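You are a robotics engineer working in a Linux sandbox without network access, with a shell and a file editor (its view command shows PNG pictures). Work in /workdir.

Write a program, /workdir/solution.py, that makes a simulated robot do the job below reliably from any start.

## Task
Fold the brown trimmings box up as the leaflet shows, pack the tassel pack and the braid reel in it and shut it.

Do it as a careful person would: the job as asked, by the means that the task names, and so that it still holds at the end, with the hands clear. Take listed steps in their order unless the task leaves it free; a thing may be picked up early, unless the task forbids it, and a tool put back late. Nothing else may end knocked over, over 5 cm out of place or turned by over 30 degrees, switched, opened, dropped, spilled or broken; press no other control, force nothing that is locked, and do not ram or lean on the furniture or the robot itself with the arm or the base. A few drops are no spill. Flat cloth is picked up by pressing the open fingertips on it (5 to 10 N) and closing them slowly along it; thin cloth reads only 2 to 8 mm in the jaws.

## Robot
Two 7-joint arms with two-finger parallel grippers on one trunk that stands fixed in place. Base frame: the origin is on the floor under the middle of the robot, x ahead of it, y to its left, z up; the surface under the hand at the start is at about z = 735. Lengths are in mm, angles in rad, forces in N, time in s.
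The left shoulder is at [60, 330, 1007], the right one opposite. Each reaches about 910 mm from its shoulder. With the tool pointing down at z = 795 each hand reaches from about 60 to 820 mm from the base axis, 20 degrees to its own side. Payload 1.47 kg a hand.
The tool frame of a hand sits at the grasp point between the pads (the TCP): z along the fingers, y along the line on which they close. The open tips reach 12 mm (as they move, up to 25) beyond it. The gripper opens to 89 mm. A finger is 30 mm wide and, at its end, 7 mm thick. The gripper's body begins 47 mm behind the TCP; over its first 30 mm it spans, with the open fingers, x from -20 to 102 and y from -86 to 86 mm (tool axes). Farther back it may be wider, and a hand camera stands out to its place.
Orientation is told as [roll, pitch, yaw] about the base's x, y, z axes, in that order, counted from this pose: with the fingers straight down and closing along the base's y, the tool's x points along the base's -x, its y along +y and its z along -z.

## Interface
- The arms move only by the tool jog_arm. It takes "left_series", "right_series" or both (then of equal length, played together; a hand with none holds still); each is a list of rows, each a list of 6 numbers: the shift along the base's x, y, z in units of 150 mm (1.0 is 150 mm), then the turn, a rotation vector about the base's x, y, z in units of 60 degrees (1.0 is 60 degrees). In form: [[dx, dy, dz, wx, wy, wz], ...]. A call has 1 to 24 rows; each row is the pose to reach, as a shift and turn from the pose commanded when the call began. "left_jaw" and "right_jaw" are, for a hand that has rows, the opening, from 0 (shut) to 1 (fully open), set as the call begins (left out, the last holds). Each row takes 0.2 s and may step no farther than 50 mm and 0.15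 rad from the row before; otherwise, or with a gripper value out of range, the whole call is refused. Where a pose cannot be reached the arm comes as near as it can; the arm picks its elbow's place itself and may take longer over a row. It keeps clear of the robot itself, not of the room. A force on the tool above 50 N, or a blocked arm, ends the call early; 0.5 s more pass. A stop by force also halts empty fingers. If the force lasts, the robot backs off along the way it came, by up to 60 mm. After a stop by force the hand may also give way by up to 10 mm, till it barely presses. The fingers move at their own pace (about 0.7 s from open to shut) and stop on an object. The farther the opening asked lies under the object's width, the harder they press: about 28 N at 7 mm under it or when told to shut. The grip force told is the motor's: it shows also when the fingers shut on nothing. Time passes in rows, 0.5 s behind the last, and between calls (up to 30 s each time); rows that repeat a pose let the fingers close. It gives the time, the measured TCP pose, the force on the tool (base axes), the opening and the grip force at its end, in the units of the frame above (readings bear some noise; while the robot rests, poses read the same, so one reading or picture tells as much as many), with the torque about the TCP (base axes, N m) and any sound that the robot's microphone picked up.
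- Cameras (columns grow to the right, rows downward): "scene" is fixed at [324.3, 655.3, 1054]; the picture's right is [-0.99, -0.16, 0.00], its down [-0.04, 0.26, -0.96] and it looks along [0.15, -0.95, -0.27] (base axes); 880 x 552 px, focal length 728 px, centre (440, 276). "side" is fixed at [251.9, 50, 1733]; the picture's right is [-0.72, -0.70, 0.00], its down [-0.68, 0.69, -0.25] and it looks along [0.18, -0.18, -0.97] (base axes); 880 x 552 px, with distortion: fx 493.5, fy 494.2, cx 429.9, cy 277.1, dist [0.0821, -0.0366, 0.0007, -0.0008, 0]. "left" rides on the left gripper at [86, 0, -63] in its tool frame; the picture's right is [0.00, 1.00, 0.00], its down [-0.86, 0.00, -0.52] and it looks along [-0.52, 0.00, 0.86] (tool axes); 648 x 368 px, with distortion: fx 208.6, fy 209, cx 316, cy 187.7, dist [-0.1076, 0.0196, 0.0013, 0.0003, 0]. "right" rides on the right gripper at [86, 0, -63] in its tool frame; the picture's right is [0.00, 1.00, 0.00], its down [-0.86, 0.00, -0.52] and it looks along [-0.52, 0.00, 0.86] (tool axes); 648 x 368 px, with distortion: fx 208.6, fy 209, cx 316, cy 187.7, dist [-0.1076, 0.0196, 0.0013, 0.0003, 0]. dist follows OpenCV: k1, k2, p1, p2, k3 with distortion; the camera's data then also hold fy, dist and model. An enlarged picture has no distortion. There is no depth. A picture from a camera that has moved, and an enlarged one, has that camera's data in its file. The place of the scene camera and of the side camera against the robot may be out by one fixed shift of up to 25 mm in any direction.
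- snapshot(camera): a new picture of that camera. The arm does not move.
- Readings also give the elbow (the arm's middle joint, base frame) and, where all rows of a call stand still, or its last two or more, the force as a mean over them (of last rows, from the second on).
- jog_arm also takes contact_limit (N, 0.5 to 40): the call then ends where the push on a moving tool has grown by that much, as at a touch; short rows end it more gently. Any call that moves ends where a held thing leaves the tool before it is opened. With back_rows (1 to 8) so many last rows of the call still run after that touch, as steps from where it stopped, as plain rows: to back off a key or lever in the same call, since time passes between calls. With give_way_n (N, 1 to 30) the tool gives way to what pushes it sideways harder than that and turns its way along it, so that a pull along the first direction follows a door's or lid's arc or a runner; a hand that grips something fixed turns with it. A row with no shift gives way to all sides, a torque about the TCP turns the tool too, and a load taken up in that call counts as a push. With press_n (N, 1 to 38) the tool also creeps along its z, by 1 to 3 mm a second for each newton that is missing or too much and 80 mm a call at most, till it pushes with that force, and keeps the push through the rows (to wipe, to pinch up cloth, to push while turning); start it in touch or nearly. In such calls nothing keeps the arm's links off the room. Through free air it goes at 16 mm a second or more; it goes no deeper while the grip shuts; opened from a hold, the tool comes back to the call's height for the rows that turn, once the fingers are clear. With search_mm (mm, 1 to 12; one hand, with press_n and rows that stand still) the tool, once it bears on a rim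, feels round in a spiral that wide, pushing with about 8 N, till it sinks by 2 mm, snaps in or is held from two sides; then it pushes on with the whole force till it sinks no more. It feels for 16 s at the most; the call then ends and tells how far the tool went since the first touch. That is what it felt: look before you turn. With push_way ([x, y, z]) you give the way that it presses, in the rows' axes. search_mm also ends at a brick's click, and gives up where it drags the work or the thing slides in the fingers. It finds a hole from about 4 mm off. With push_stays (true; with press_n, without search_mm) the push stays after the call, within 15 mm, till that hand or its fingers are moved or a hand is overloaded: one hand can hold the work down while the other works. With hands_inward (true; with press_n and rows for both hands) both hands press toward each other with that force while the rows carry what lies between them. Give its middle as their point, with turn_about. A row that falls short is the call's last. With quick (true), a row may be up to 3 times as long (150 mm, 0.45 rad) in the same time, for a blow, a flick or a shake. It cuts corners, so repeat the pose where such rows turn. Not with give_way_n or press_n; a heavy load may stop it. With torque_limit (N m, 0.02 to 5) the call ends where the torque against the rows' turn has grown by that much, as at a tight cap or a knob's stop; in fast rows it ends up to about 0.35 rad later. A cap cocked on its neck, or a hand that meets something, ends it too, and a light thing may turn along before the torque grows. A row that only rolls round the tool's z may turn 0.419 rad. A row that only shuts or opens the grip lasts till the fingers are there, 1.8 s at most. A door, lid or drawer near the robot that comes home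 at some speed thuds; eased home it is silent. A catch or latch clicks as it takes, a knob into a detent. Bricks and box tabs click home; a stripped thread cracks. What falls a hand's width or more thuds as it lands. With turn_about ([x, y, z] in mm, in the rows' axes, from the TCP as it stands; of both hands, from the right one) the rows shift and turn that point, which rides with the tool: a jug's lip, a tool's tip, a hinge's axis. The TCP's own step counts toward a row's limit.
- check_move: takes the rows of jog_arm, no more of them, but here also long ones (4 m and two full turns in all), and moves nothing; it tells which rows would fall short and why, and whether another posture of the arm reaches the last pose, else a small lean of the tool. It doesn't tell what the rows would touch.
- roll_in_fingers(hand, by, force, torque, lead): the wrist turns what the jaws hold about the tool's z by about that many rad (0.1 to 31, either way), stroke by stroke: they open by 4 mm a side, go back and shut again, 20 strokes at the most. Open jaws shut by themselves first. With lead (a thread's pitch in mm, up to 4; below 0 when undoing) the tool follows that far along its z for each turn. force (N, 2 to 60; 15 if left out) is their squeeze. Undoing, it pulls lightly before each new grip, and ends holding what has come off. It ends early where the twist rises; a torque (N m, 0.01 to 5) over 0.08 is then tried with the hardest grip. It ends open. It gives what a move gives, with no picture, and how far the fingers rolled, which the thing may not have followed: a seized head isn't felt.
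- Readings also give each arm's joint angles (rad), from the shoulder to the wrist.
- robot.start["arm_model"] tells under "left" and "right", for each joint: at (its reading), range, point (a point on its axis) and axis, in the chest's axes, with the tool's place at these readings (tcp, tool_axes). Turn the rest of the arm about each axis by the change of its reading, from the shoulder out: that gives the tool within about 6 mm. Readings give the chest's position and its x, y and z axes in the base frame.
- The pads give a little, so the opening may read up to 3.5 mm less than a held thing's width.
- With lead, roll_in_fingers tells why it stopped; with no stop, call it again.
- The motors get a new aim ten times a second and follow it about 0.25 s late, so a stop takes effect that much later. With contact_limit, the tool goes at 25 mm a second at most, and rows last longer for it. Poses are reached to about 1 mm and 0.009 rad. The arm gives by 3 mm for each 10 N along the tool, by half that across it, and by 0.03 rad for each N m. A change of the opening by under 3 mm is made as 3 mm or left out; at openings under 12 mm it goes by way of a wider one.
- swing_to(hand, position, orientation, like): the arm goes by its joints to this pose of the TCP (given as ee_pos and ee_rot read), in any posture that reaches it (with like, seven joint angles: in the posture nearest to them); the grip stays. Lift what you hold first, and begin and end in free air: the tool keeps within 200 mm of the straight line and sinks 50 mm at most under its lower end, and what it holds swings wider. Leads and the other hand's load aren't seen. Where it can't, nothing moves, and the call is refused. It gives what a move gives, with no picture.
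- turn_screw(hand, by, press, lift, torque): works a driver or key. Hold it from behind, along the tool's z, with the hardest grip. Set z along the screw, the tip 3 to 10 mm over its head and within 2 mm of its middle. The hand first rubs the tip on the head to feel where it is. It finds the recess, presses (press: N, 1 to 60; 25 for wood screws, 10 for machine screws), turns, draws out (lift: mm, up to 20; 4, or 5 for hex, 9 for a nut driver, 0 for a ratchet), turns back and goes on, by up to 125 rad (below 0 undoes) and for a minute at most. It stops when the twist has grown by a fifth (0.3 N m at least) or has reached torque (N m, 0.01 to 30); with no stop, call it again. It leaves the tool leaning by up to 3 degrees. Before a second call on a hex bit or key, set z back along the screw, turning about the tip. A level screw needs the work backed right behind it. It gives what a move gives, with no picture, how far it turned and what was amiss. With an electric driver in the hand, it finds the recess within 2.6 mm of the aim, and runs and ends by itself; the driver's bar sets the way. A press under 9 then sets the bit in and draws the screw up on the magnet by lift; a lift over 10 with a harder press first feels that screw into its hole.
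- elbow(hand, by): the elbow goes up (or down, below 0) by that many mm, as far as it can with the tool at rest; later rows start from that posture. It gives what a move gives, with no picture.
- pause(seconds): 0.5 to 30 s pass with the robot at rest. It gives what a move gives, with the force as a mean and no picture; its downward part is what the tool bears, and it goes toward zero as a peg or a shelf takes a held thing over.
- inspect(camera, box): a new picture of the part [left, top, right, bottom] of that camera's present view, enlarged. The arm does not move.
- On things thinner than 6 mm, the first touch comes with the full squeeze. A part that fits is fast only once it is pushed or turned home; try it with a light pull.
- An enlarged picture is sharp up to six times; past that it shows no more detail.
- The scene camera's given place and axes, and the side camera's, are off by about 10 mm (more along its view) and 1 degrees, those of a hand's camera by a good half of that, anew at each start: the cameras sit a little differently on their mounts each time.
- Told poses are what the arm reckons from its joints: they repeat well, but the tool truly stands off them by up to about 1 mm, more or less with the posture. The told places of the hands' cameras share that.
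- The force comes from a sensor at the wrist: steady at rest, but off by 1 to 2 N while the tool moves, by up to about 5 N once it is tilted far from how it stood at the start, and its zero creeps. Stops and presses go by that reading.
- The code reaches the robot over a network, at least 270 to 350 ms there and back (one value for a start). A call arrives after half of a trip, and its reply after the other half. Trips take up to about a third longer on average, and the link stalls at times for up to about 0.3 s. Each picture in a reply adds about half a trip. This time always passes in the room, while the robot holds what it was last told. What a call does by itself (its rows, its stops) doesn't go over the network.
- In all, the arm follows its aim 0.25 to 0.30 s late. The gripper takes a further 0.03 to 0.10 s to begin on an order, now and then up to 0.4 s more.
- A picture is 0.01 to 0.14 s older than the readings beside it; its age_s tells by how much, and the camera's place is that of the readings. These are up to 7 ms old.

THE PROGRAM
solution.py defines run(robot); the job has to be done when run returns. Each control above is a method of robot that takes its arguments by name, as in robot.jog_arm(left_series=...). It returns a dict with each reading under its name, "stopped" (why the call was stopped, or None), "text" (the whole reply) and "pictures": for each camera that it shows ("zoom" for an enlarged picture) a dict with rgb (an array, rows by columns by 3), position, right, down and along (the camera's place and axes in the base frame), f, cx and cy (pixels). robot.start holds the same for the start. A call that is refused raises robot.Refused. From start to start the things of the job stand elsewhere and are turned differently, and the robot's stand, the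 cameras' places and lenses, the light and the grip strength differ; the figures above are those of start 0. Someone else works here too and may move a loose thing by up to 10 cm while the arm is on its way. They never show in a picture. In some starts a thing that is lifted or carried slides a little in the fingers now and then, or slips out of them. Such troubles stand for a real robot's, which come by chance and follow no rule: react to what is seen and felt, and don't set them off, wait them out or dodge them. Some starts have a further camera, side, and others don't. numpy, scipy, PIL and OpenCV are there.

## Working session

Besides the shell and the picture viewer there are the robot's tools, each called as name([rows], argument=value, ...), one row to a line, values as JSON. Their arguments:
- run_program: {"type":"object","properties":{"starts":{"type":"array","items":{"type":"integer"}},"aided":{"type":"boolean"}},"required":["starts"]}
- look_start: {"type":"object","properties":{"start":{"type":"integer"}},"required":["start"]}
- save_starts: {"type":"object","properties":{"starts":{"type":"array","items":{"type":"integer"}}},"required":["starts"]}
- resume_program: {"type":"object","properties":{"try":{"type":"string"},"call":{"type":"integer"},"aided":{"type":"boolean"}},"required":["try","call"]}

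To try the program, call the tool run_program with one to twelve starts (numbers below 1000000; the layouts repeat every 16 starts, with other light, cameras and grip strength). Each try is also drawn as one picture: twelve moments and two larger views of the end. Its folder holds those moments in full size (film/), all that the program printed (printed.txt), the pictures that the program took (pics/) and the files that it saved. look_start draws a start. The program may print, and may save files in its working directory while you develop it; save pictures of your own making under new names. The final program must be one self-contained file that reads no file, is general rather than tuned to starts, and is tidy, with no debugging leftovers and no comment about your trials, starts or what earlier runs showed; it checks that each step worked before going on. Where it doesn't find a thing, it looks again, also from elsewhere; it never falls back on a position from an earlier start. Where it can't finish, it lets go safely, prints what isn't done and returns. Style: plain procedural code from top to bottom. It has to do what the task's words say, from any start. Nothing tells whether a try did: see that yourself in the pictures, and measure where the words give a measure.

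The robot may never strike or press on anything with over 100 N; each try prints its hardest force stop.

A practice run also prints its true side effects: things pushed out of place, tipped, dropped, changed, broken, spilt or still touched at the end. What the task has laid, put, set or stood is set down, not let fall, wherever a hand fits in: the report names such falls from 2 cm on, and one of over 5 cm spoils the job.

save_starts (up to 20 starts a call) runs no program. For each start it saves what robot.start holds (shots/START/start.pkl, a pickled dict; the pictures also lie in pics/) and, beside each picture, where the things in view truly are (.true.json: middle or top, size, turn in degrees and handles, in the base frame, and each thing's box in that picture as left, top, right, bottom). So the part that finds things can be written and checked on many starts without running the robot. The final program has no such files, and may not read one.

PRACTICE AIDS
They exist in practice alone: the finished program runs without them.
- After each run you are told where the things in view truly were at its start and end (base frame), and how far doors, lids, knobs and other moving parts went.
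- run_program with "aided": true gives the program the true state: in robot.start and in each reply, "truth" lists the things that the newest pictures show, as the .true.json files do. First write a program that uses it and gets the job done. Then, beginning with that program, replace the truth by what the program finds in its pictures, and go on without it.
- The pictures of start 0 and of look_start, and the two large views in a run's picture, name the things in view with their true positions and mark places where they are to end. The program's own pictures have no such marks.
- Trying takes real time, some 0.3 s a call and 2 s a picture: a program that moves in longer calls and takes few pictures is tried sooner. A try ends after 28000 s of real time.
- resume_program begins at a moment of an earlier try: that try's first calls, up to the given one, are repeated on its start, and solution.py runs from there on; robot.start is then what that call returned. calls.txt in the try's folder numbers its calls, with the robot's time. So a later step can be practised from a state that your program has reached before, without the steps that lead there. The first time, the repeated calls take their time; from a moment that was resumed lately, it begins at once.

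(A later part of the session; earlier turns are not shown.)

```bash
cd /workdir && wc -l src/*.py && cat src/a_head.py src/b_motion.py
```

```text
   64 src/a_head.py
  199 src/b_motion.py
  347 src/c_vision.py
  507 src/d_steps.py
   69 src/dev_log.py
    8 src/dev_resume.py
   22 src/dev_shadow.py
   13 src/dev_truth.py
    1 src/dev_x.py
 1230 total
"""Fold the trimmings box, pack the tassel pack and the braid reel in it, and shut it.

Lengths are in mm and angles in degrees. Places on the box are given in its own frame:
the origin lies on the table under the middle of its floor, u points away from the robot,
v toward the front wall (the robot's left) and z up.
"""
import cv2
import numpy as np
from scipy.ndimage import maximum_filter
from scipy.spatial.transform import Rotation

HANDS = ("left", "right")
TABLE = 735.0
UP = np.array([0.0, 0.0, 1.0])
POINTING_DOWN = np.diag([-1.0, 1.0, -1.0])

# The width at which each thing is gripped, its place in the box and the yaw of the hand.
THINGS = {"tassel pack": (45, (0, -38), 180), "braid reel": (56, (0, 23), 270)}

state = {}


# ---------------------------------------------------------------- geometry

def vec(*values):
    return np.array(values, float)


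def cos_sin(angle):
    return np.cos(np.radians(angle)), np.sin(np.radians(angle))


def turned(axis, angle):
    return Rotation.from_rotvec(np.radians(angle) * vec(*axis)).as_matrix()


def wrist(yaw, to_v=0, to_u=0):
    """The turn of a hand: its yaw, then how far its wrist leans toward +v and toward +u."""
    return turned((0, 1, 0), to_u) @ turned((1, 0, 0), -to_v) @ turned(UP, yaw)


def to_base(points, frame=None):
    """Points of a frame (x, y, yaw) that lies on the table, by default the box's."""
    x, y, yaw = state["box"] if frame is None else frame
    return np.asarray(points, float) @ turned(UP, yaw).T + (x, y, TABLE)


def to_box(points, frame=None):
    x, y, yaw = state["box"] if frame is None else frame
    return (np.asarray(points, float) - (x, y, TABLE)) @ turned(UP, yaw)


def tip_length(opening):
    """How far the fingertips reach beyond the TCP."""
    return np.sqrt(55 ** 2 - (opening / 2 - 9) ** 2) - 29.9


def aim(point, turn, flank=0, opening=0, frame=None):
    """The TCP pose that puts the fingertips, or a flank of theirs along the tool's x, at a point."""
    frame = state["box"] if frame is None else frame
    axes = turned(UP, frame[2]) @ turn @ POINTING_DOWN
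    return to_base(point, frame) - axes @ (flank, 0, tip_length(opening)), axes


# ---------------------------------------------------------------- moving the arms

def call(control, **arguments):
    reply = getattr(state["robot"], control)(**arguments)
    if "left_ee_pos" in reply:
        state["reading"] = reply
    state["clicks"] += sum(line.count("click") for line in reply["text"].splitlines() if line.startswith("heard"))
    return reply


def measured(hand):
    reading = state["reading"]
    axes = Rotation.from_euler("xyz", reading[hand + "_ee_rot"]).as_matrix() @ POINTING_DOWN
    return vec(*reading[hand + "_ee_pos"]), axes


def opening_of(hand):
    return state["reading"][hand + "_gripper_width"]


def force_on(hand):
    return vec(*state["reading"][hand + "_wrist_force"])


def fingertip(hand):
    position, axes = measured(hand)
    return position + axes[:, 2] * tip_length(opening_of(hand))


def forward(hand, joints):
    """The TCP pose at these joint angles, with a point on each joint's axis and that axis."""
    model = state["arms"][hand]
    turn, shift, points, axes = np.eye(3), state["chest"], [], []
    for axis, point, change in zip(model["axis"], model["point"], np.subtract(joints, model["at"])):
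        points.append(turn @ point + shift)
        axes.append(turn @ axis)
        step = turned(axis, np.degrees(change))
        shift = shift + turn @ (point - step @ point)
        turn = turn @ step
    return turn @ model["tcp"] + shift, turn @ np.transpose(model["tool_axes"]), np.array(points), np.array(axes)


def posture(hand, pose):
    """Joint angles for a pose, elbow up and well inside the joints' ranges; None if there are none."""
    model = state["arms"][hand]
    low, high = np.transpose(model["range"])
    way = pose[0] - model["point"][0]
    bearing = np.arctan2(way[1], way[0])
    roll = (np.arctan2(-pose[1][1, 0], -pose[1][0, 0]) - bearing) % (2 * np.pi) - np.pi
    mirror = 1 if hand == "left" else -1
    rolls = [roll] if abs(roll) < 1.9 else [roll, roll - np.sign(roll) * 2 * np.pi]
    free = [0, 1, 3, 4, 5, 6]
    best, best_margin = None, 0.0
    for swivel in (0.0, 0.3, -0.3, 0.6, -0.6):
        for roll in rolls:
            joints = vec(-mirror * bearing, 0, swivel, 1.6, 0, 1.2, mirror * roll)
            for _ in range(30):
                position, axes, points, hinges = forward(hand, joints)
                miss = np.r_[(pose[0] - position) / 300, Rotation.from_matrix(pose[1] @ axes.T).as_rotvec()]
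                if np.linalg.norm(miss) < 1e-3:
                    margin = np.minimum(joints - low, high - joints).min() - 0.2 * abs(swivel)
                    if margin > best_margin:
                        best, best_margin = joints, margin
                    break
                slope = np.r_[np.cross(hinges, position - points).T / 300, hinges.T][:, free]
                step = np.linalg.solve(slope.T @ slope + 1e-3 * np.eye(6), slope.T @ miss)
                joints[free] += step * min(1, 0.4 / abs(step).max())
        if best_margin > 0.4:
            break
    return best


def give(hand, force):
    """How far the tool yields to a force, from the springiness of the joints and of the hand."""
    position, axes, points, hinges = forward(hand, state["reading"][hand + "_joint angles"])
    levers = np.cross(hinges, position + 20 * axes[:, 2] - points).T
    stiffness = vec(1.5, 1.5, 1, 1, 1, 0.8, 0.8) * 1e6
    return (levers / stiffness) @ levers.T @ force + 0.15 * (force + axes[:, 2] * (force @ axes[:, 2]))


def rows_along(paths, step):
    """Cut the hands' paths into rows that are short enough and keep in step with each other."""
    rows = {hand: [state["told"][hand]] for hand in paths}
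    for index in range(max(len(path) for path in paths.values())):
        legs = {}
        for hand, path in paths.items():
            (start, start_axes), (end, end_axes) = rows[hand][-1], path[min(index, len(path) - 1)]
            legs[hand] = start, start_axes, end - start, Rotation.from_matrix(end_axes @ start_axes.T).as_rotvec()
        count = int(max(max(np.linalg.norm(leg[2]) / step, np.linalg.norm(leg[3]) / 0.14) for leg in legs.values())) + 1
        for hand, (start, start_axes, shift, turn) in legs.items():
            for part in np.arange(1, count + 1) / count:
                rows[hand].append((start + part * shift, Rotation.from_rotvec(part * turn).as_matrix() @ start_axes))
    return {hand: poses[1:] for hand, poses in rows.items()}


def move(paths, step=40, wait=0, opening=None, **options):
    """Take hands through lists of poses. Only a touch that was asked for may end this early."""
    rows = {hand: poses + poses[-1:] * wait for hand, poses in rows_along(paths, step).items()}
    for first in range(0, max(len(poses) for poses in rows.values()), 24):
        arguments = dict(options)
        for hand, poses in rows.items():
            start, start_axes = state["told"][hand]
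            arguments[hand + "_series"] = [
                np.r_[(position - start) / 150, Rotation.from_matrix(axes @ start_axes.T).as_rotvec() * 3 / np.pi].tolist()
                for position, axes in poses[first:first + 24]]
            if opening is not None and first == 0:
                arguments[hand + "_jaw"] = min(opening / 89, 1.0)
        reply = call("jog_arm", **arguments)
        short = "out of reach" in reply["text"]
        for hand, poses in rows.items():
            state["told"][hand] = poses[first:first + 24][-1]
            if reply["stopped"] or short:
                state["told"][hand] = measured(hand)
            elif "press_n" in options:
                yielded = give(hand, force_on(hand))
                state["told"][hand] = measured(hand)[0] - yielded, state["told"][hand][1]
        if short:
            raise RuntimeError("a pose was out of reach")
        if reply["stopped"] and "contact_limit" not in options:
            raise RuntimeError(f"a move was stopped: {reply['stopped']}")
        if reply["stopped"]:
            break
    return reply


def go(hand, *poses, **options):
    return move({hand: list(poses) or [state["told"][hand]]}, **options)


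def take_bearings(hand):
    """In free air the hand is where it was told to be: drop what error the bookkeeping has gathered."""
    (position, axes), (told, told_axes) = measured(hand), state["told"][hand]
    state["told"][hand] = (position if np.linalg.norm(position - told) > 1.2 else told,
                           axes if Rotation.from_matrix(axes @ told_axes.T).magnitude() > 0.008 else told_axes)


def insist(hand, pose):
    """Make up for what the arm yields under a load."""
    for _ in range(3):
        miss = pose[0] - measured(hand)[0]
        if np.linalg.norm(miss) < 1.2 or np.linalg.norm(force_on(hand)) > 25:
            return
        go(hand, (state["told"][hand][0] + miss, pose[1]))


def press(hand, force, way, wait=4, **options):
    way = turned(UP, state["box"][2]) @ way
    return go(hand, wait=wait, press_n=force, push_way=(way / np.linalg.norm(way)).tolist(), **options)


def bear_down(hand, force, brace=(0, 0), wait=5):
    """Press down and keep it up. Creeping the way that the arm yields leaves no side force but `brace`."""
    push = turned(UP, state["box"][2]) @ (*brace, -force)
    way = give(hand, push)
    way /= np.linalg.norm(way)
    return go(hand, wait=wait, press_n=float(push @ way), push_way=way.tolist(), push_stays=True)


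def rise(hands, height=100):
    """Take the load off the hands, then lift their fingertips straight up to a height over the table."""
    paths = {}
    for hand in hands:
        position, axes = measured(hand)[0], state["told"][hand][1]
        lift = max(TABLE + height - fingertip(hand)[2], 2)
        paths[hand] = [(position + UP * part, axes) for part in (0, 2, lift)]
    move(paths)
    for hand in hands:
        take_bearings(hand)


def swing(hand, pose):
    """Go to a pose in free air, by the joints if the wrist has far to turn or the posture has drifted."""
    joints = posture(hand, pose)
    if joints is None:
        raise RuntimeError("a pose was out of reach")
    if abs(joints - state["reading"][hand + "_joint angles"]).max() > 0.3:
        orientation = Rotation.from_matrix(pose[1] @ POINTING_DOWN).as_euler("xyz")
        reply = call("swing_to", hand=hand, position=pose[0].tolist(), orientation=orientation.tolist(),
                     like=joints.tolist())
        state["told"][hand] = measured(hand) if reply["stopped"] else pose
        if reply["stopped"]:
            raise RuntimeError(f"a move was stopped: {reply['stopped']}")
    elif not (np.allclose(pose[0], state["told"][hand][0]) and np.allclose(pose[1], state["told"][hand][1])):
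        go(hand, pose)


def travel(poses, opening=None):
    """Bring the hands through free air to poses that lie well apart; large turns are made once they are there."""
    paths = {}
    for hand, (position, axes) in poses.items():
        present = state["told"][hand][1]
        near = Rotation.from_matrix(axes @ present.T).magnitude() < 0.7
        paths[hand] = [(position, axes if near else present)]
    move(paths, step=48, opening=opening)
    for hand, pose in poses.items():
        swing(hand, pose)
        take_bearings(hand)
```

```bash
cd /workdir && cat src/d_steps.py
```

```text
# ---------------------------------------------------------------- folding

LEFT_LEANING = wrist(180, to_v=30)
RIGHT_LEANING = wrist(180, to_v=-30)
RIGHT_FAR = wrist(0, to_v=-30)      # keeps the hand's camera away from the leaflet
LEFT_ACROSS = wrist(270, to_u=-8)
RIGHT_ACROSS = wrist(90)
NEAREST = 215                       # how close a wrist can come to its shoulder


def stand_by(left_turn, right_turn, middle=0, apart=110, height=160):
    """Hold the shut hands over a part of the box, one on either side of it."""
    travel({"left": aim((0, middle + apart, height), left_turn),
            "right": aim((0, middle - apart, height), right_turn)}, opening=0)


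def hold_down(hand, spot, turn, force=25, brace=(0, 0), height=3):
    """Pin the card with one hand so that the other can push on it."""
    go(hand, aim((*spot, height + 60), turn), aim((*spot, height + 4), turn))
    bear_down(hand, force, brace)


def panel_frame(hinge, out, turn, flank):
    """A function that puts a flank of the fingers so far out from a crease and so high over the table."""
    return lambda distance, height: aim((*(vec(*hinge) + distance * vec(*out)), height), turn, flank)


def lift_edge(hand, at, out, length, force, start, end):
    """Press the fingers' flank on the cut edge of a lying panel and carry the edge up round its crease."""
    out = turned(UP, state["box"][2]) @ (*out, 0)
    edge = length * cos_sin(start)[0]
    take_bearings(hand)
    go(hand, at(edge + 5, 5))
    zero = force_on(hand)
    press(hand, max(3 + zero[2], 1), -UP)
    position, axes = state["told"][hand]
    go(hand, (position - 9 * out, axes), step=3)
    for _ in range(4):
        surplus = force_on(hand) - zero - force * out - 3 * UP
        if abs(surplus @ out) < 1.5 and abs(surplus[2]) < 3:
            break
        go(hand, (state["told"][hand][0] + give(hand, surplus), axes), step=3)
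    off = (measured(hand)[0] - at(edge, 0)[0]) @ out
    if abs(off) > 9:
        raise RuntimeError("the edge of a panel was not where it was seen")
    state["box"] = state["box"] + off * out
    preload = (measured(hand)[0] - state["told"][hand][0]) @ out
    angles = start + (end - start) * np.linspace(0, 1, 24) ** 1.3
    arc = length * np.transpose(cos_sin(angles)) - preload * np.transpose(cos_sin((angles - start) / 2))
    go(hand, *[(state["told"][hand][0] + shift, axes) for shift in (arc[1:] - arc[0]) @ vec(out, UP)])


def fold_panel(name, hand, turn, flank, hinge, out, length, bend):
    """Raise a panel and bend it so far past its place that it springs back to it."""
    at = panel_frame(hinge, out, turn, flank)
    angle = max(state["angles"][name], 0)
    if angle < 22:
        go(hand, at(length + 5, 40))
        lift_edge(hand, at, out, length, 11, angle, 57)
    go(hand, at(length + 5, 0.76 * length), at(length + 5, 0.2 * length))
    take_bearings(hand)

    def behind(angle):
        c, s = cos_sin(angle)
        if angle <= 90:
            return at(length * c + 1.4, length * s - 13)
        return at((length - 13) * c + 1.4 * s, (length - 13) * s + 1.4 * (1 - c) + 5 * abs(turn[2, 1]))

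    go(hand, *[behind(angle) for angle in np.linspace(27, bend, 17)])
    insist(hand, behind(bend))
    call("pause", seconds=8)
    go(hand, *[behind(angle) for angle in np.linspace(bend, 0.45 * bend, 6)])
    rise(HANDS)


def fold_crosswise(name, sign, crease, length, middle, bend):
    """Fold a side or a wing: the far one with the right hand, the near one with the left."""
    hand, holder = ("right", "left") if sign > 0 else ("left", "right")
    turns = {"left": LEFT_LEANING, "right": RIGHT_FAR if sign > 0 else RIGHT_LEANING}
    places = {"left": middle + 11, "right": middle - 11}
    stand_by(turns["left"], turns["right"], max(middle, -180))
    move({hand: [aim((sign * (crease + length + 20), places[hand], 100), turns[hand])],
          holder: [aim((-10 * sign, places[holder], 100), turns[holder])]})
    hold_down(holder, (-10 * sign, places[holder]), turns[holder], brace=(6 * sign, 0))
    fold_panel(name, hand, turns[hand], 15, (sign * crease, places[hand]), (sign, 0), length, bend)


def fold_side(name, more):
    fold_crosswise(name, 1 if "far" in name else -1, 91.5, 55.3, 0, 148 + more)


def fold_wing(name, more):
    fold_crosswise(name, 1 if "far" in name else -1, 87, 47.8, -216, 155 + more)


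def fold_flap(name, more):
    stand_by(LEFT_LEANING, RIGHT_ACROSS, -180)
    move({"right": [aim((0, -343, 100), RIGHT_ACROSS)], "left": [aim((0, -175, 100), LEFT_LEANING)]})
    hold_down("left", (0, -175), LEFT_LEANING, brace=(0, -6))
    fold_panel(name, "right", RIGHT_ACROSS, -15, (0, -274.8), (0, -1), 48.2, 95 + more)


def fold_ear(name, more):
    """Sweep an ear round its upright crease. It is pushed low down, or its corner would dig into the card below."""
    side, end = (1 if "far" in name else -1), (1 if "front" in name else -1)
    hand, holder, holding = ("left", "right", RIGHT_LEANING) if end > 0 else ("right", "left", LEFT_LEANING)

    def behind(angle, height=8):
        c, s = cos_sin(angle)
        along, normal = vec(-side * s, end * c, 0), vec(side * c, end * s, 0)
        reach = np.interp(angle, (30, 90), (50, 42))
        point = vec(side * 91.5, end * 73.2, height) + reach * along + (1.4 + 15 * abs(c) + 5 * abs(s)) * normal
        if end > 0:
            return aim(point, wrist(180, to_v=20))
        cramped = max(NEAREST - np.linalg.norm((to_base(point) - state["arms"][hand]["point"][0])[:2]), 0)
        return aim(point, wrist(180, to_v=np.interp(angle, (30, 80), (0, -15)), to_u=0.21 * cramped))

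    start, bend = min(state["angles"][name], 60) - 17, 140 + 5 * end
    stand_by(LEFT_LEANING, RIGHT_LEANING)
    move({hand: [behind(start, 100)], holder: [aim((0, -45 * end, 100), holding)]})
    hold_down(holder, (0, -45 * end), holding, force=20)
    go(hand, behind(start), step=25)
    go(hand, *[behind(angle) for angle in np.linspace(start, 60, 12)])
    go(hand, *[behind(angle) for angle in np.linspace(60, bend, 9)])
    call("pause", seconds=5)
    go(hand, *[behind(angle) for angle in np.linspace(bend, 55, 6)])
    if end > 0:
        # The ears have bent the side outward; it has to stand upright for the front wall to pass over them.
        go(hand, *[aim((side * u, v, z), wrist(180, to_v=35)) for u, v, z in ((120, 110, 30), (120, 55, 35))])
        go(hand, *[aim((side * u, 55, 35), wrist(180, to_v=35)) for u in (105, 105, 105, 118)], step=8)
    rise(HANDS)


def at_front(v, z, lean=-8):
    """The left hand's pose for work on the front wall; the fingertips span 30 mm across the wall."""
    return aim((0, v, z), wrist(270, to_u=lean))


def raise_front(name, more):
    """Lift the lying front wall so far that the fingers can get behind it."""
    at = panel_frame((0, 76.7), (0, 1), LEFT_ACROSS, -15)
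    stand_by(LEFT_ACROSS, RIGHT_LEANING)
    move({"left": [at(122, 120)], "right": [aim((0, -42, 100), RIGHT_LEANING)]})
    hold_down("right", (0, -42), RIGHT_LEANING, brace=(0, 4))
    go("left", at(122, 40))
    lift_edge("left", at, (0, 1), 115.1, 9, 0, 56)
    go("left", at(122, 100))
    rise(HANDS)


def roll_over():
    """Stand the front wall up and bend its inner half down into the box.

    The fingers shift inward only while they ride on the very end of the card. Dragged under more load,
    the wall would wedge itself between the sides.
    """
    go("left", at_front(214, 75), at_front(214, 10))
    take_bearings("left")
    if state["angles"]["wall top"] + state["angles"]["inner wall"] < 65:
        go("left", *[at_front(93 + 115 * c, 115 * s - 16) for c, s in zip(*cos_sin(np.linspace(13, 90, 12)))])
        go("left", at_front(69, 101), at_front(48, 88), at_front(36, 78), at_front(16, 74), step=10)
        go("left", at_front(17, 58), at_front(21, 40), at_front(32, 25), step=5)
    else:
        # Creases that have been bent before are too limp to lead the wall: it is carried up by its ridge.
        def on_ridge(angle, radius):
            c, s = cos_sin(angle + 3)
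            return aim((0, 76.7 + radius * c, 1.4 + radius * s), wrist(270, 0.85 * (90 - angle), -8))

        go("left", at_front(150, 10), at_front(95, 35), at_front(145, 40), at_front(145, 70), on_ridge(51, 75), step=20)
        go("left", *[on_ridge(angle, 58.5) for angle in np.linspace(51, 90, 10)], step=5)
        go("left", at_front(56, 60), at_front(48, 53), at_front(35, 41), at_front(32, 25), step=4)
    if np.linalg.norm(force_on("left")) < 1.5:
        raise RuntimeError("its inner half slipped off the fingers")


def press_top():
    """Lean the hand along the wall: its body then presses on the top while the fingers keep the inner half in."""
    lean = -27 if posture("left", at_front(30, 17, 32)) is None else 27
    bear_down("left", 0, brace=(0, 10))
    strain = (state["told"]["left"][0] - at_front(53, 17)[0]) * (1, 1, 0)
    go("left", *[(position + strain, axes) for position, axes in (at_front(53, 17, part) for part in np.linspace(-8, lean, 8))])
    for force in (30, 34, 37):
        try:
            bear_down("left", force, brace=(0, 4), wait=8)
        except RuntimeError:
            go("left", at_front(55, 15, lean))
        if state["clicks"] >= 2:
            break
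    rise(["left"], 25)
    go("left", at_front(45, 30, lean), at_front(45, 30))


def push_tabs_home():
    """Push on the foot of the inner half till its tabs have slid over the floor and click into their slots."""
    box, pinned = state["box"], measured("right")[0]
    go("left", at_front(33, 8), at_front(48, 7), step=4)
    for force in (21, 24, 27, 27):
        press("left", force, vec(0, 1, 0.15), wait=8)
        state["box"] = box + (measured("right")[0] - pinned) * (1, 1, 0)
        if state["clicks"] < 2 and to_box(fingertip("left"))[1] > 51:
            press_top()
            go("left", at_front(48, 8), step=8)
        if state["clicks"] >= 2:
            go("left", at_front(42, 12), at_front(42, 75), step=15)
            return
    raise RuntimeError("its tabs do not click home")


def lock_front(name, more):
    """Roll the front wall's inner half over the ears and press its tabs into the slots."""
    stand_by(LEFT_ACROSS, RIGHT_LEANING)
    go("right", aim((0, -42, 100), RIGHT_LEANING))
    hold_down("right", (0, -42), RIGHT_LEANING, force=28, brace=(0, -5))
    if state["angles"]["front wall"] > 80:
        go("left", at_front(33, 80))
    else:
        state["clicks"] = 0
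        roll_over()
    push_tabs_home()
    rise(HANDS)


def behind_lid(angle, lap, u=0):
    """The right hand's flank behind the end of the lid, which stands at an angle about the back crease."""
    c, s = cos_sin(angle)
    return aim((u, -78 - 199 * c, 199 * s - lap), RIGHT_ACROSS, -15)


def on_lid(slope, distance, turn, u=0):
    """The right hand's flank on the lid, which rises at a slope from the top of the upright back wall."""
    c, s = cos_sin(slope)
    return aim((u, -76.6 + distance * c - 1.4 * s, 56.4 + distance * s + 1.4 * c), turn, -15)


def fold_back(name, more):
    """Take the lid by its flap and raise the back wall with it until it meets the ears."""

    def grip(angles, distance=26):
        directions = np.cumsum(angles)
        out, up = vec(55, 143.2, distance) @ np.transpose(cos_sin(directions))
        return aim((0, -76.6 - out, 1.4 + up), wrist(180, to_v=max(directions[2] - 90, -35)))

    start = [state["angles"][panel] for panel in ("back wall", "lid", "flap")]
    upright, at_rest = (89, 2, 24), (38, 4, 52)
    move({"left": [aim((0, -25, 110), LEFT_LEANING)], "right": [grip(start, 140)]})
    hold_down("left", (0, -25), LEFT_LEANING, force=15)
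    go("right", grip(start, 70), opening=32, wait=2)
    go("right", grip(start), step=15)
    go("right", opening=0)
    try:
        go("right", *[grip(angles, 26 - angles[0] / 35) for angles in np.linspace(start, upright, 20)], wait=4)
        call("pause", seconds=4)
        go("right", *[grip(angles, 26 - angles[0] / 35) for angles in np.linspace(upright, at_rest, 12)])
    finally:
        go("right", opening=32)
    go("right", grip(at_rest, 75), step=20)
    rise(["left"], 150)


def best_place():
    """Where the box should lie: square to the robot, in reach of both hands and clear of the board."""
    room = 100 if state["angles"]["front wall"] > 80 else 242
    reach = 395 - np.sqrt(660 ** 2 - (state["work_x"] - 70) ** 2)
    return vec(state["work_x"], min(max(state["box"][1], reach), state["board_edge"] - room), 0)


def shift_box(name, more):
    """Take the box by its upright far side and slide it to its best place."""
    start, goal = state["box"], best_place()
    grip = (91.5, 0, 22)
    stand_by(LEFT_LEANING, RIGHT_ACROSS, 20, 120, 200)
    travel({"left": aim((-40, 170, 160), LEFT_LEANING, frame=(goal[0], max(goal[1], start[1]), 0)),
            "right": aim((91.5, -40, 130), RIGHT_ACROSS)})
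    go("right", aim((91.5, 0, 80), RIGHT_ACROSS), opening=50, wait=2)
    go("right", aim(grip, RIGHT_ACROSS), step=20)
    go("right", opening=0)
    try:
        if opening_of("right") > 8:
            raise RuntimeError("the fingers did not close on the side of the box")
        go("right", *[aim(grip, RIGHT_ACROSS, frame=frame) for frame in np.linspace(start, goal, 6)], step=15)
        state["box"] = goal
    finally:
        go("right", opening=40)
    rise(["right"], 130)


# ---------------------------------------------------------------- packing and shutting

def over_thing(name, height):
    """The left hand's pose in which its fingertips, once shut on a thing, are so high over the table."""
    width, _, yaw = THINGS[name]
    return aim((0, 0, height), wrist(yaw), opening=width, frame=state["things"][name])


def place_in_box(name):
    return to_box((*state["things"][name][:2], TABLE))[:2]


def is_inside(name):
    return all(abs(place_in_box(name)) < (75, 60))


def pick_up(name):
    """Look at a thing from close by, feel for what it lies on, and grip it just above that."""
    width = THINGS[name][0]
    for _ in range(4):
        travel({"left": over_thing(name, 140)})
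        go("left", over_thing(name, 55))
        aimed_at = state["things"][name]
        if find_thing(name, take_view("left"), aimed_at, 90) and all(abs(state["things"][name] - aimed_at) < 15):
            break
        seek(name)
    else:
        raise RuntimeError("it does not lie still")
    go("left", over_thing(name, 42), opening=width + (14 if is_inside(name) else 28))
    touched = (go("left", over_thing(name, 21), contact_limit=5)["stopped"]
               or go("left", over_thing(name, 7), contact_limit=4, step=1.5)["stopped"])
    ground = fingertip("left")[2] - TABLE if touched else 0
    if ground > 13:
        raise RuntimeError("the fingers came down on something")
    go("left", over_thing(name, ground + 3))
    go("left", opening=width - 8)
    if abs(opening_of("left") - width) > 4.5:
        go("left", opening=width + 14)
        raise RuntimeError("the fingers did not get hold of it")


def pack(name, more):
    """Pick a thing up with the left hand, carry it low, and set it down on the floor of the box."""
    width, place, yaw = THINGS[name]

    def over_place(height):
        return aim((*place, height), wrist(yaw), opening=width)

    go("right", aim((0, -290, 240), RIGHT_LEANING))
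    seek(name)
    pick_up(name)
    try:
        start, axes = over_thing(name, 36)
        end = over_place(78)[0]
        near = start + max(1 - 170 / np.linalg.norm(end - start), 0) * (end - start) * (1, 1, 0)
        go("left", (start, axes), (near, axes), (vec(*near[:2], end[2]), axes), over_place(78), over_place(30), step=22)
        go("left", over_place(2), step=3, contact_limit=4)
    except RuntimeError:
        if abs(opening_of("left") - width) < 4.5:
            position, axes = state["told"]["left"]
            go("left", (vec(*position[:2], over_place(2)[0][2]), axes), contact_limit=4)
        raise
    finally:
        go("left", opening=width + 10)
    rise(["left"], 130)
    state["things"][name] = vec(*over_place(0)[0][:2], state["box"][2])


def shut_lid(name, more):
    """Swing the lid over, wings inside, then curl its flap in behind the front wall and press the lid down."""
    holding, tucking, backing = wrist(270, to_u=-40), wrist(270, to_v=10), wrist(90, to_v=-7)

    def on_flap(slope, curl, sag):
        (c, s), (a, b) = cos_sin(slope), cos_sin(slope - curl)
        return aim((0, -76.6 - sag + 143.2 * c + 21 * a - 1.4 * b, 56.4 + 143.2 * s + 21 * b + 1.4 * a), tucking, -15)

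    stand_by(wrist(270), RIGHT_ACROSS, -110, 190, 225)
    move({"left": [aim((-80, 80, 125), holding)], "right": [aim((-20, -300, 160), RIGHT_ACROSS)]})
    hold_down("left", (-80, 80), holding, force=20, height=62)
    go("right", aim((-20, -300, 55), RIGHT_ACROSS),
       *[behind_lid(angle, np.interp(angle, (60, 90), (30, 42)), -20) for angle in np.linspace(25, 90, 9)],
       *[on_lid(slope, np.interp(slope, (33, 90), (104, 100)), wrist(90, to_v=np.interp(slope, (60, 90), (-20, 0))), -20)
         for slope in np.linspace(80, 33, 8)])
    rise(["left"], 70)
    go("left", aim((-90, 150, 90), holding), aim((0, 150, 150), tucking), on_flap(35, 45, 0))
    go("left", on_flap(31, 66, 0), step=5)
    go("right", on_lid(45, 103, wrist(90, to_v=-20), -20),
       *[aim(point, backing, -15) for point in ((0, -100, 120), (0, -92, 11), (0, -77.5, 11))])
    go("left", *[on_flap(*stage) for stage in ((28, 84, 6), (25, 96, 7), (22, 101, 7), (19, 101, 7))], step=5)
    go("left", on_flap(10.5, 96, 7), step=5)
    call("pause", seconds=5)
    go("left", *[aim(point, tucking) for point in ((0, 92, 60), (0, 95, 115), (0, 40, 115))], step=20)
    go("left", aim((0, 40, 57), tucking), step=10)
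    call("pause", seconds=8)
    go("right", aim((0, -112, 10), RIGHT_ACROSS))
    rise(HANDS, 150)


# ---------------------------------------------------------------- the job

# The steps in the leaflet's order: what does each, the angles that it leaves, and the least that its own may be.
STEPS = {
    "far side": (fold_side, {"far side": 87, "far back ear": -12, "far front ear": -12}, 78),
    "near side": (fold_side, {"near side": 87, "near back ear": -12, "near front ear": -12}, 78),
    "far back ear": (fold_ear, {"far back ear": 78}, 65),
    "near back ear": (fold_ear, {"near back ear": 78}, 65),
    "far front ear": (fold_ear, {"far front ear": 85}, 70),
    "near front ear": (fold_ear, {"near front ear": 85}, 70),
    "front wall": (raise_front, {"front wall": 15}, 10),
    "inner wall": (lock_front, {"front wall": 89.5, "wall top": 85, "inner wall": 94, "far front ear": 90,
                                "near front ear": 90, "far side": 89, "near side": 89}, 80),
    "near wing": (fold_wing, {"near wing": 92}, 82),
    "far wing": (fold_wing, {"far wing": 92}, 82),
    "flap": (fold_flap, {"flap": 55}, 38),
    "back wall": (fold_back, {"back wall": 38, "lid": 6, "flap": 48}, 22),
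    "tassel pack": (pack, {}, None),
    "braid reel": (pack, {}, None),
    "lid": (shut_lid, {"back wall": 88, "lid": 93.5, "flap": 86, "far back ear": 89, "near back ear": 89}, 85),
}


def shapes_after(name):
    """The shapes in which a step may have left the box, whether it worked or not."""
    if name in ("front wall", "inner wall"):
        shapes = [{"front wall": wall, "wall top": 0.6 * curl, "inner wall": 0.4 * curl}
                  for wall in range(0, 76, 3) for curl in range(0, 121, 15)]
        return [STEPS["inner wall"][1]] + shapes * (state["clicks"] < 2)
    if name in ("back wall", "lid"):
        return [{"back wall": wall, "lid": lid, "flap": 55} for wall in range(0, 90, 4) for lid in range(0, 85, 6)]
    if name in PANELS:
        return [{name: angle} for angle in range(-30 if "ear" in name else 0, 110, 3)]
    return [{"back wall": state["angles"]["back wall"]}] if state["angles"]["back wall"] > 5 else [{}]


def is_done(name, fussy):
    """Whether a step has worked. If not `fussy`, a thing may lie anywhere in the box and the tabs need not click."""
    angles = state["angles"]
    if name in THINGS:
        seek(name)
        return np.linalg.norm(place_in_box(name) - THINGS[name][1]) < 14 if fussy else is_inside(name)
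    if name == "inner wall":
        return state["clicks"] >= 2 or (angles["front wall"] > 80 and not fussy)
    if name == "lid" and angles["back wall"] + angles["lid"] < 177:
        return False
    return angles[name] > STEPS[name][2]


def let_go():
    """Lift the hands clear, the one that pins the box last. One that is hemmed in follows the other."""
    first, second = sorted(HANDS, key=lambda hand: force_on(hand)[2])
    for hand in (first, second, first):
        try:
            rise([hand], 130)
        except (RuntimeError, state["robot"].Refused) as trouble:
            print(f"lifting the {hand} hand: {trouble}")


def attempt(action, name, more=0):
    """Try a step once and look at what came of it."""
    try:
        action(name, more)
        state["angles"].update(STEPS[name][1] if name in STEPS else {})
    except (RuntimeError, state["robot"].Refused) as trouble:
        print(f"{name}: {trouble}")
        let_go()
    look(shapes_after(name))


def carry_out(name):
    for tries in range(5):
        for _ in range(2):
            if state["angles"]["far side"] > 70 and state["angles"]["lid"] < 25 and any(abs(state["box"] - best_place()) > (15, 20, 4)):
                attempt(shift_box, "placing the box")
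        attempt(STEPS[name][0], name, min(3 * tries, 6))
        if is_done(name, fussy=tries < 3):
            return
    raise RuntimeError(f"the {name} will not go to its place")


def survey():
    """Find the blank and the things. Seeing the blank from several sides tells how the cameras sit on the hands."""
    for x, y in ((450, 0), (390, -50), (510, 50)):
        state["mounts"] = {hand: np.zeros(6) for hand in HANDS}
        spots = {"left": (x, y + 150, 270), "right": (x, y - 260, 270)}
        travel({hand: aim(spots[hand], wrist(180), frame=(0, 0, 0)) for hand in HANDS}, opening=0)
        views = [take_view(hand) for hand in HANDS]
        state["box"], fit = find_blank(views[1], vec(x - 10, y - 190, 0))
        if fit < 50:
            continue
        for stance in ((LEFT_ACROSS, RIGHT_ACROSS, -40, 130, 200), (LEFT_LEANING, RIGHT_FAR)):
            stand_by(*stance)
            views += [take_view(hand) for hand in HANDS]
        state["box"] = settle(views, state["box"], FLAT, calibrate=True)[0]
        if (all(fit_of([view], state["box"], FLAT) > 45 for view in views)
                and all(find_thing(name, views[0], spots["left"], 300) for name in THINGS)):
            return
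    raise RuntimeError("the flat box and the two things are not all to be seen")


def plan_room():
    """The two things lie in a line along their board, which gives its edge. The leaflet stands behind the box."""
    (ax, ay, _), (bx, by, _) = state["things"].values()
    along = vec(ax - bx, ay - by) / np.hypot(ax - bx, ay - by)
    state["board_edge"] = (ay + by) / 2 - 100 * abs(along[1]) - 70 * abs(along[0])
    state["work_x"] = state["box"][0] + np.interp(state["box"][0], (340, 530), (55, -15))


def run(robot):
    state.update(robot=robot, reading=robot.start, arms=robot.start["arm_model"], chest=vec(*robot.start["chest position"]))
    state.update(told={hand: measured(hand) for hand in HANDS}, angles=dict(FLAT), things={}, clicks=0)
    to_do = list(STEPS)
    try:
        survey()
        plan_room()
        while to_do:
            carry_out(to_do[0])
            to_do.pop(0)
        print("The box is folded, packed and shut.")
    except (RuntimeError, robot.Refused) as trouble:
        let_go()
        print(f"Stopped, as {trouble}. Not done: {', '.join(to_do)}.")
```

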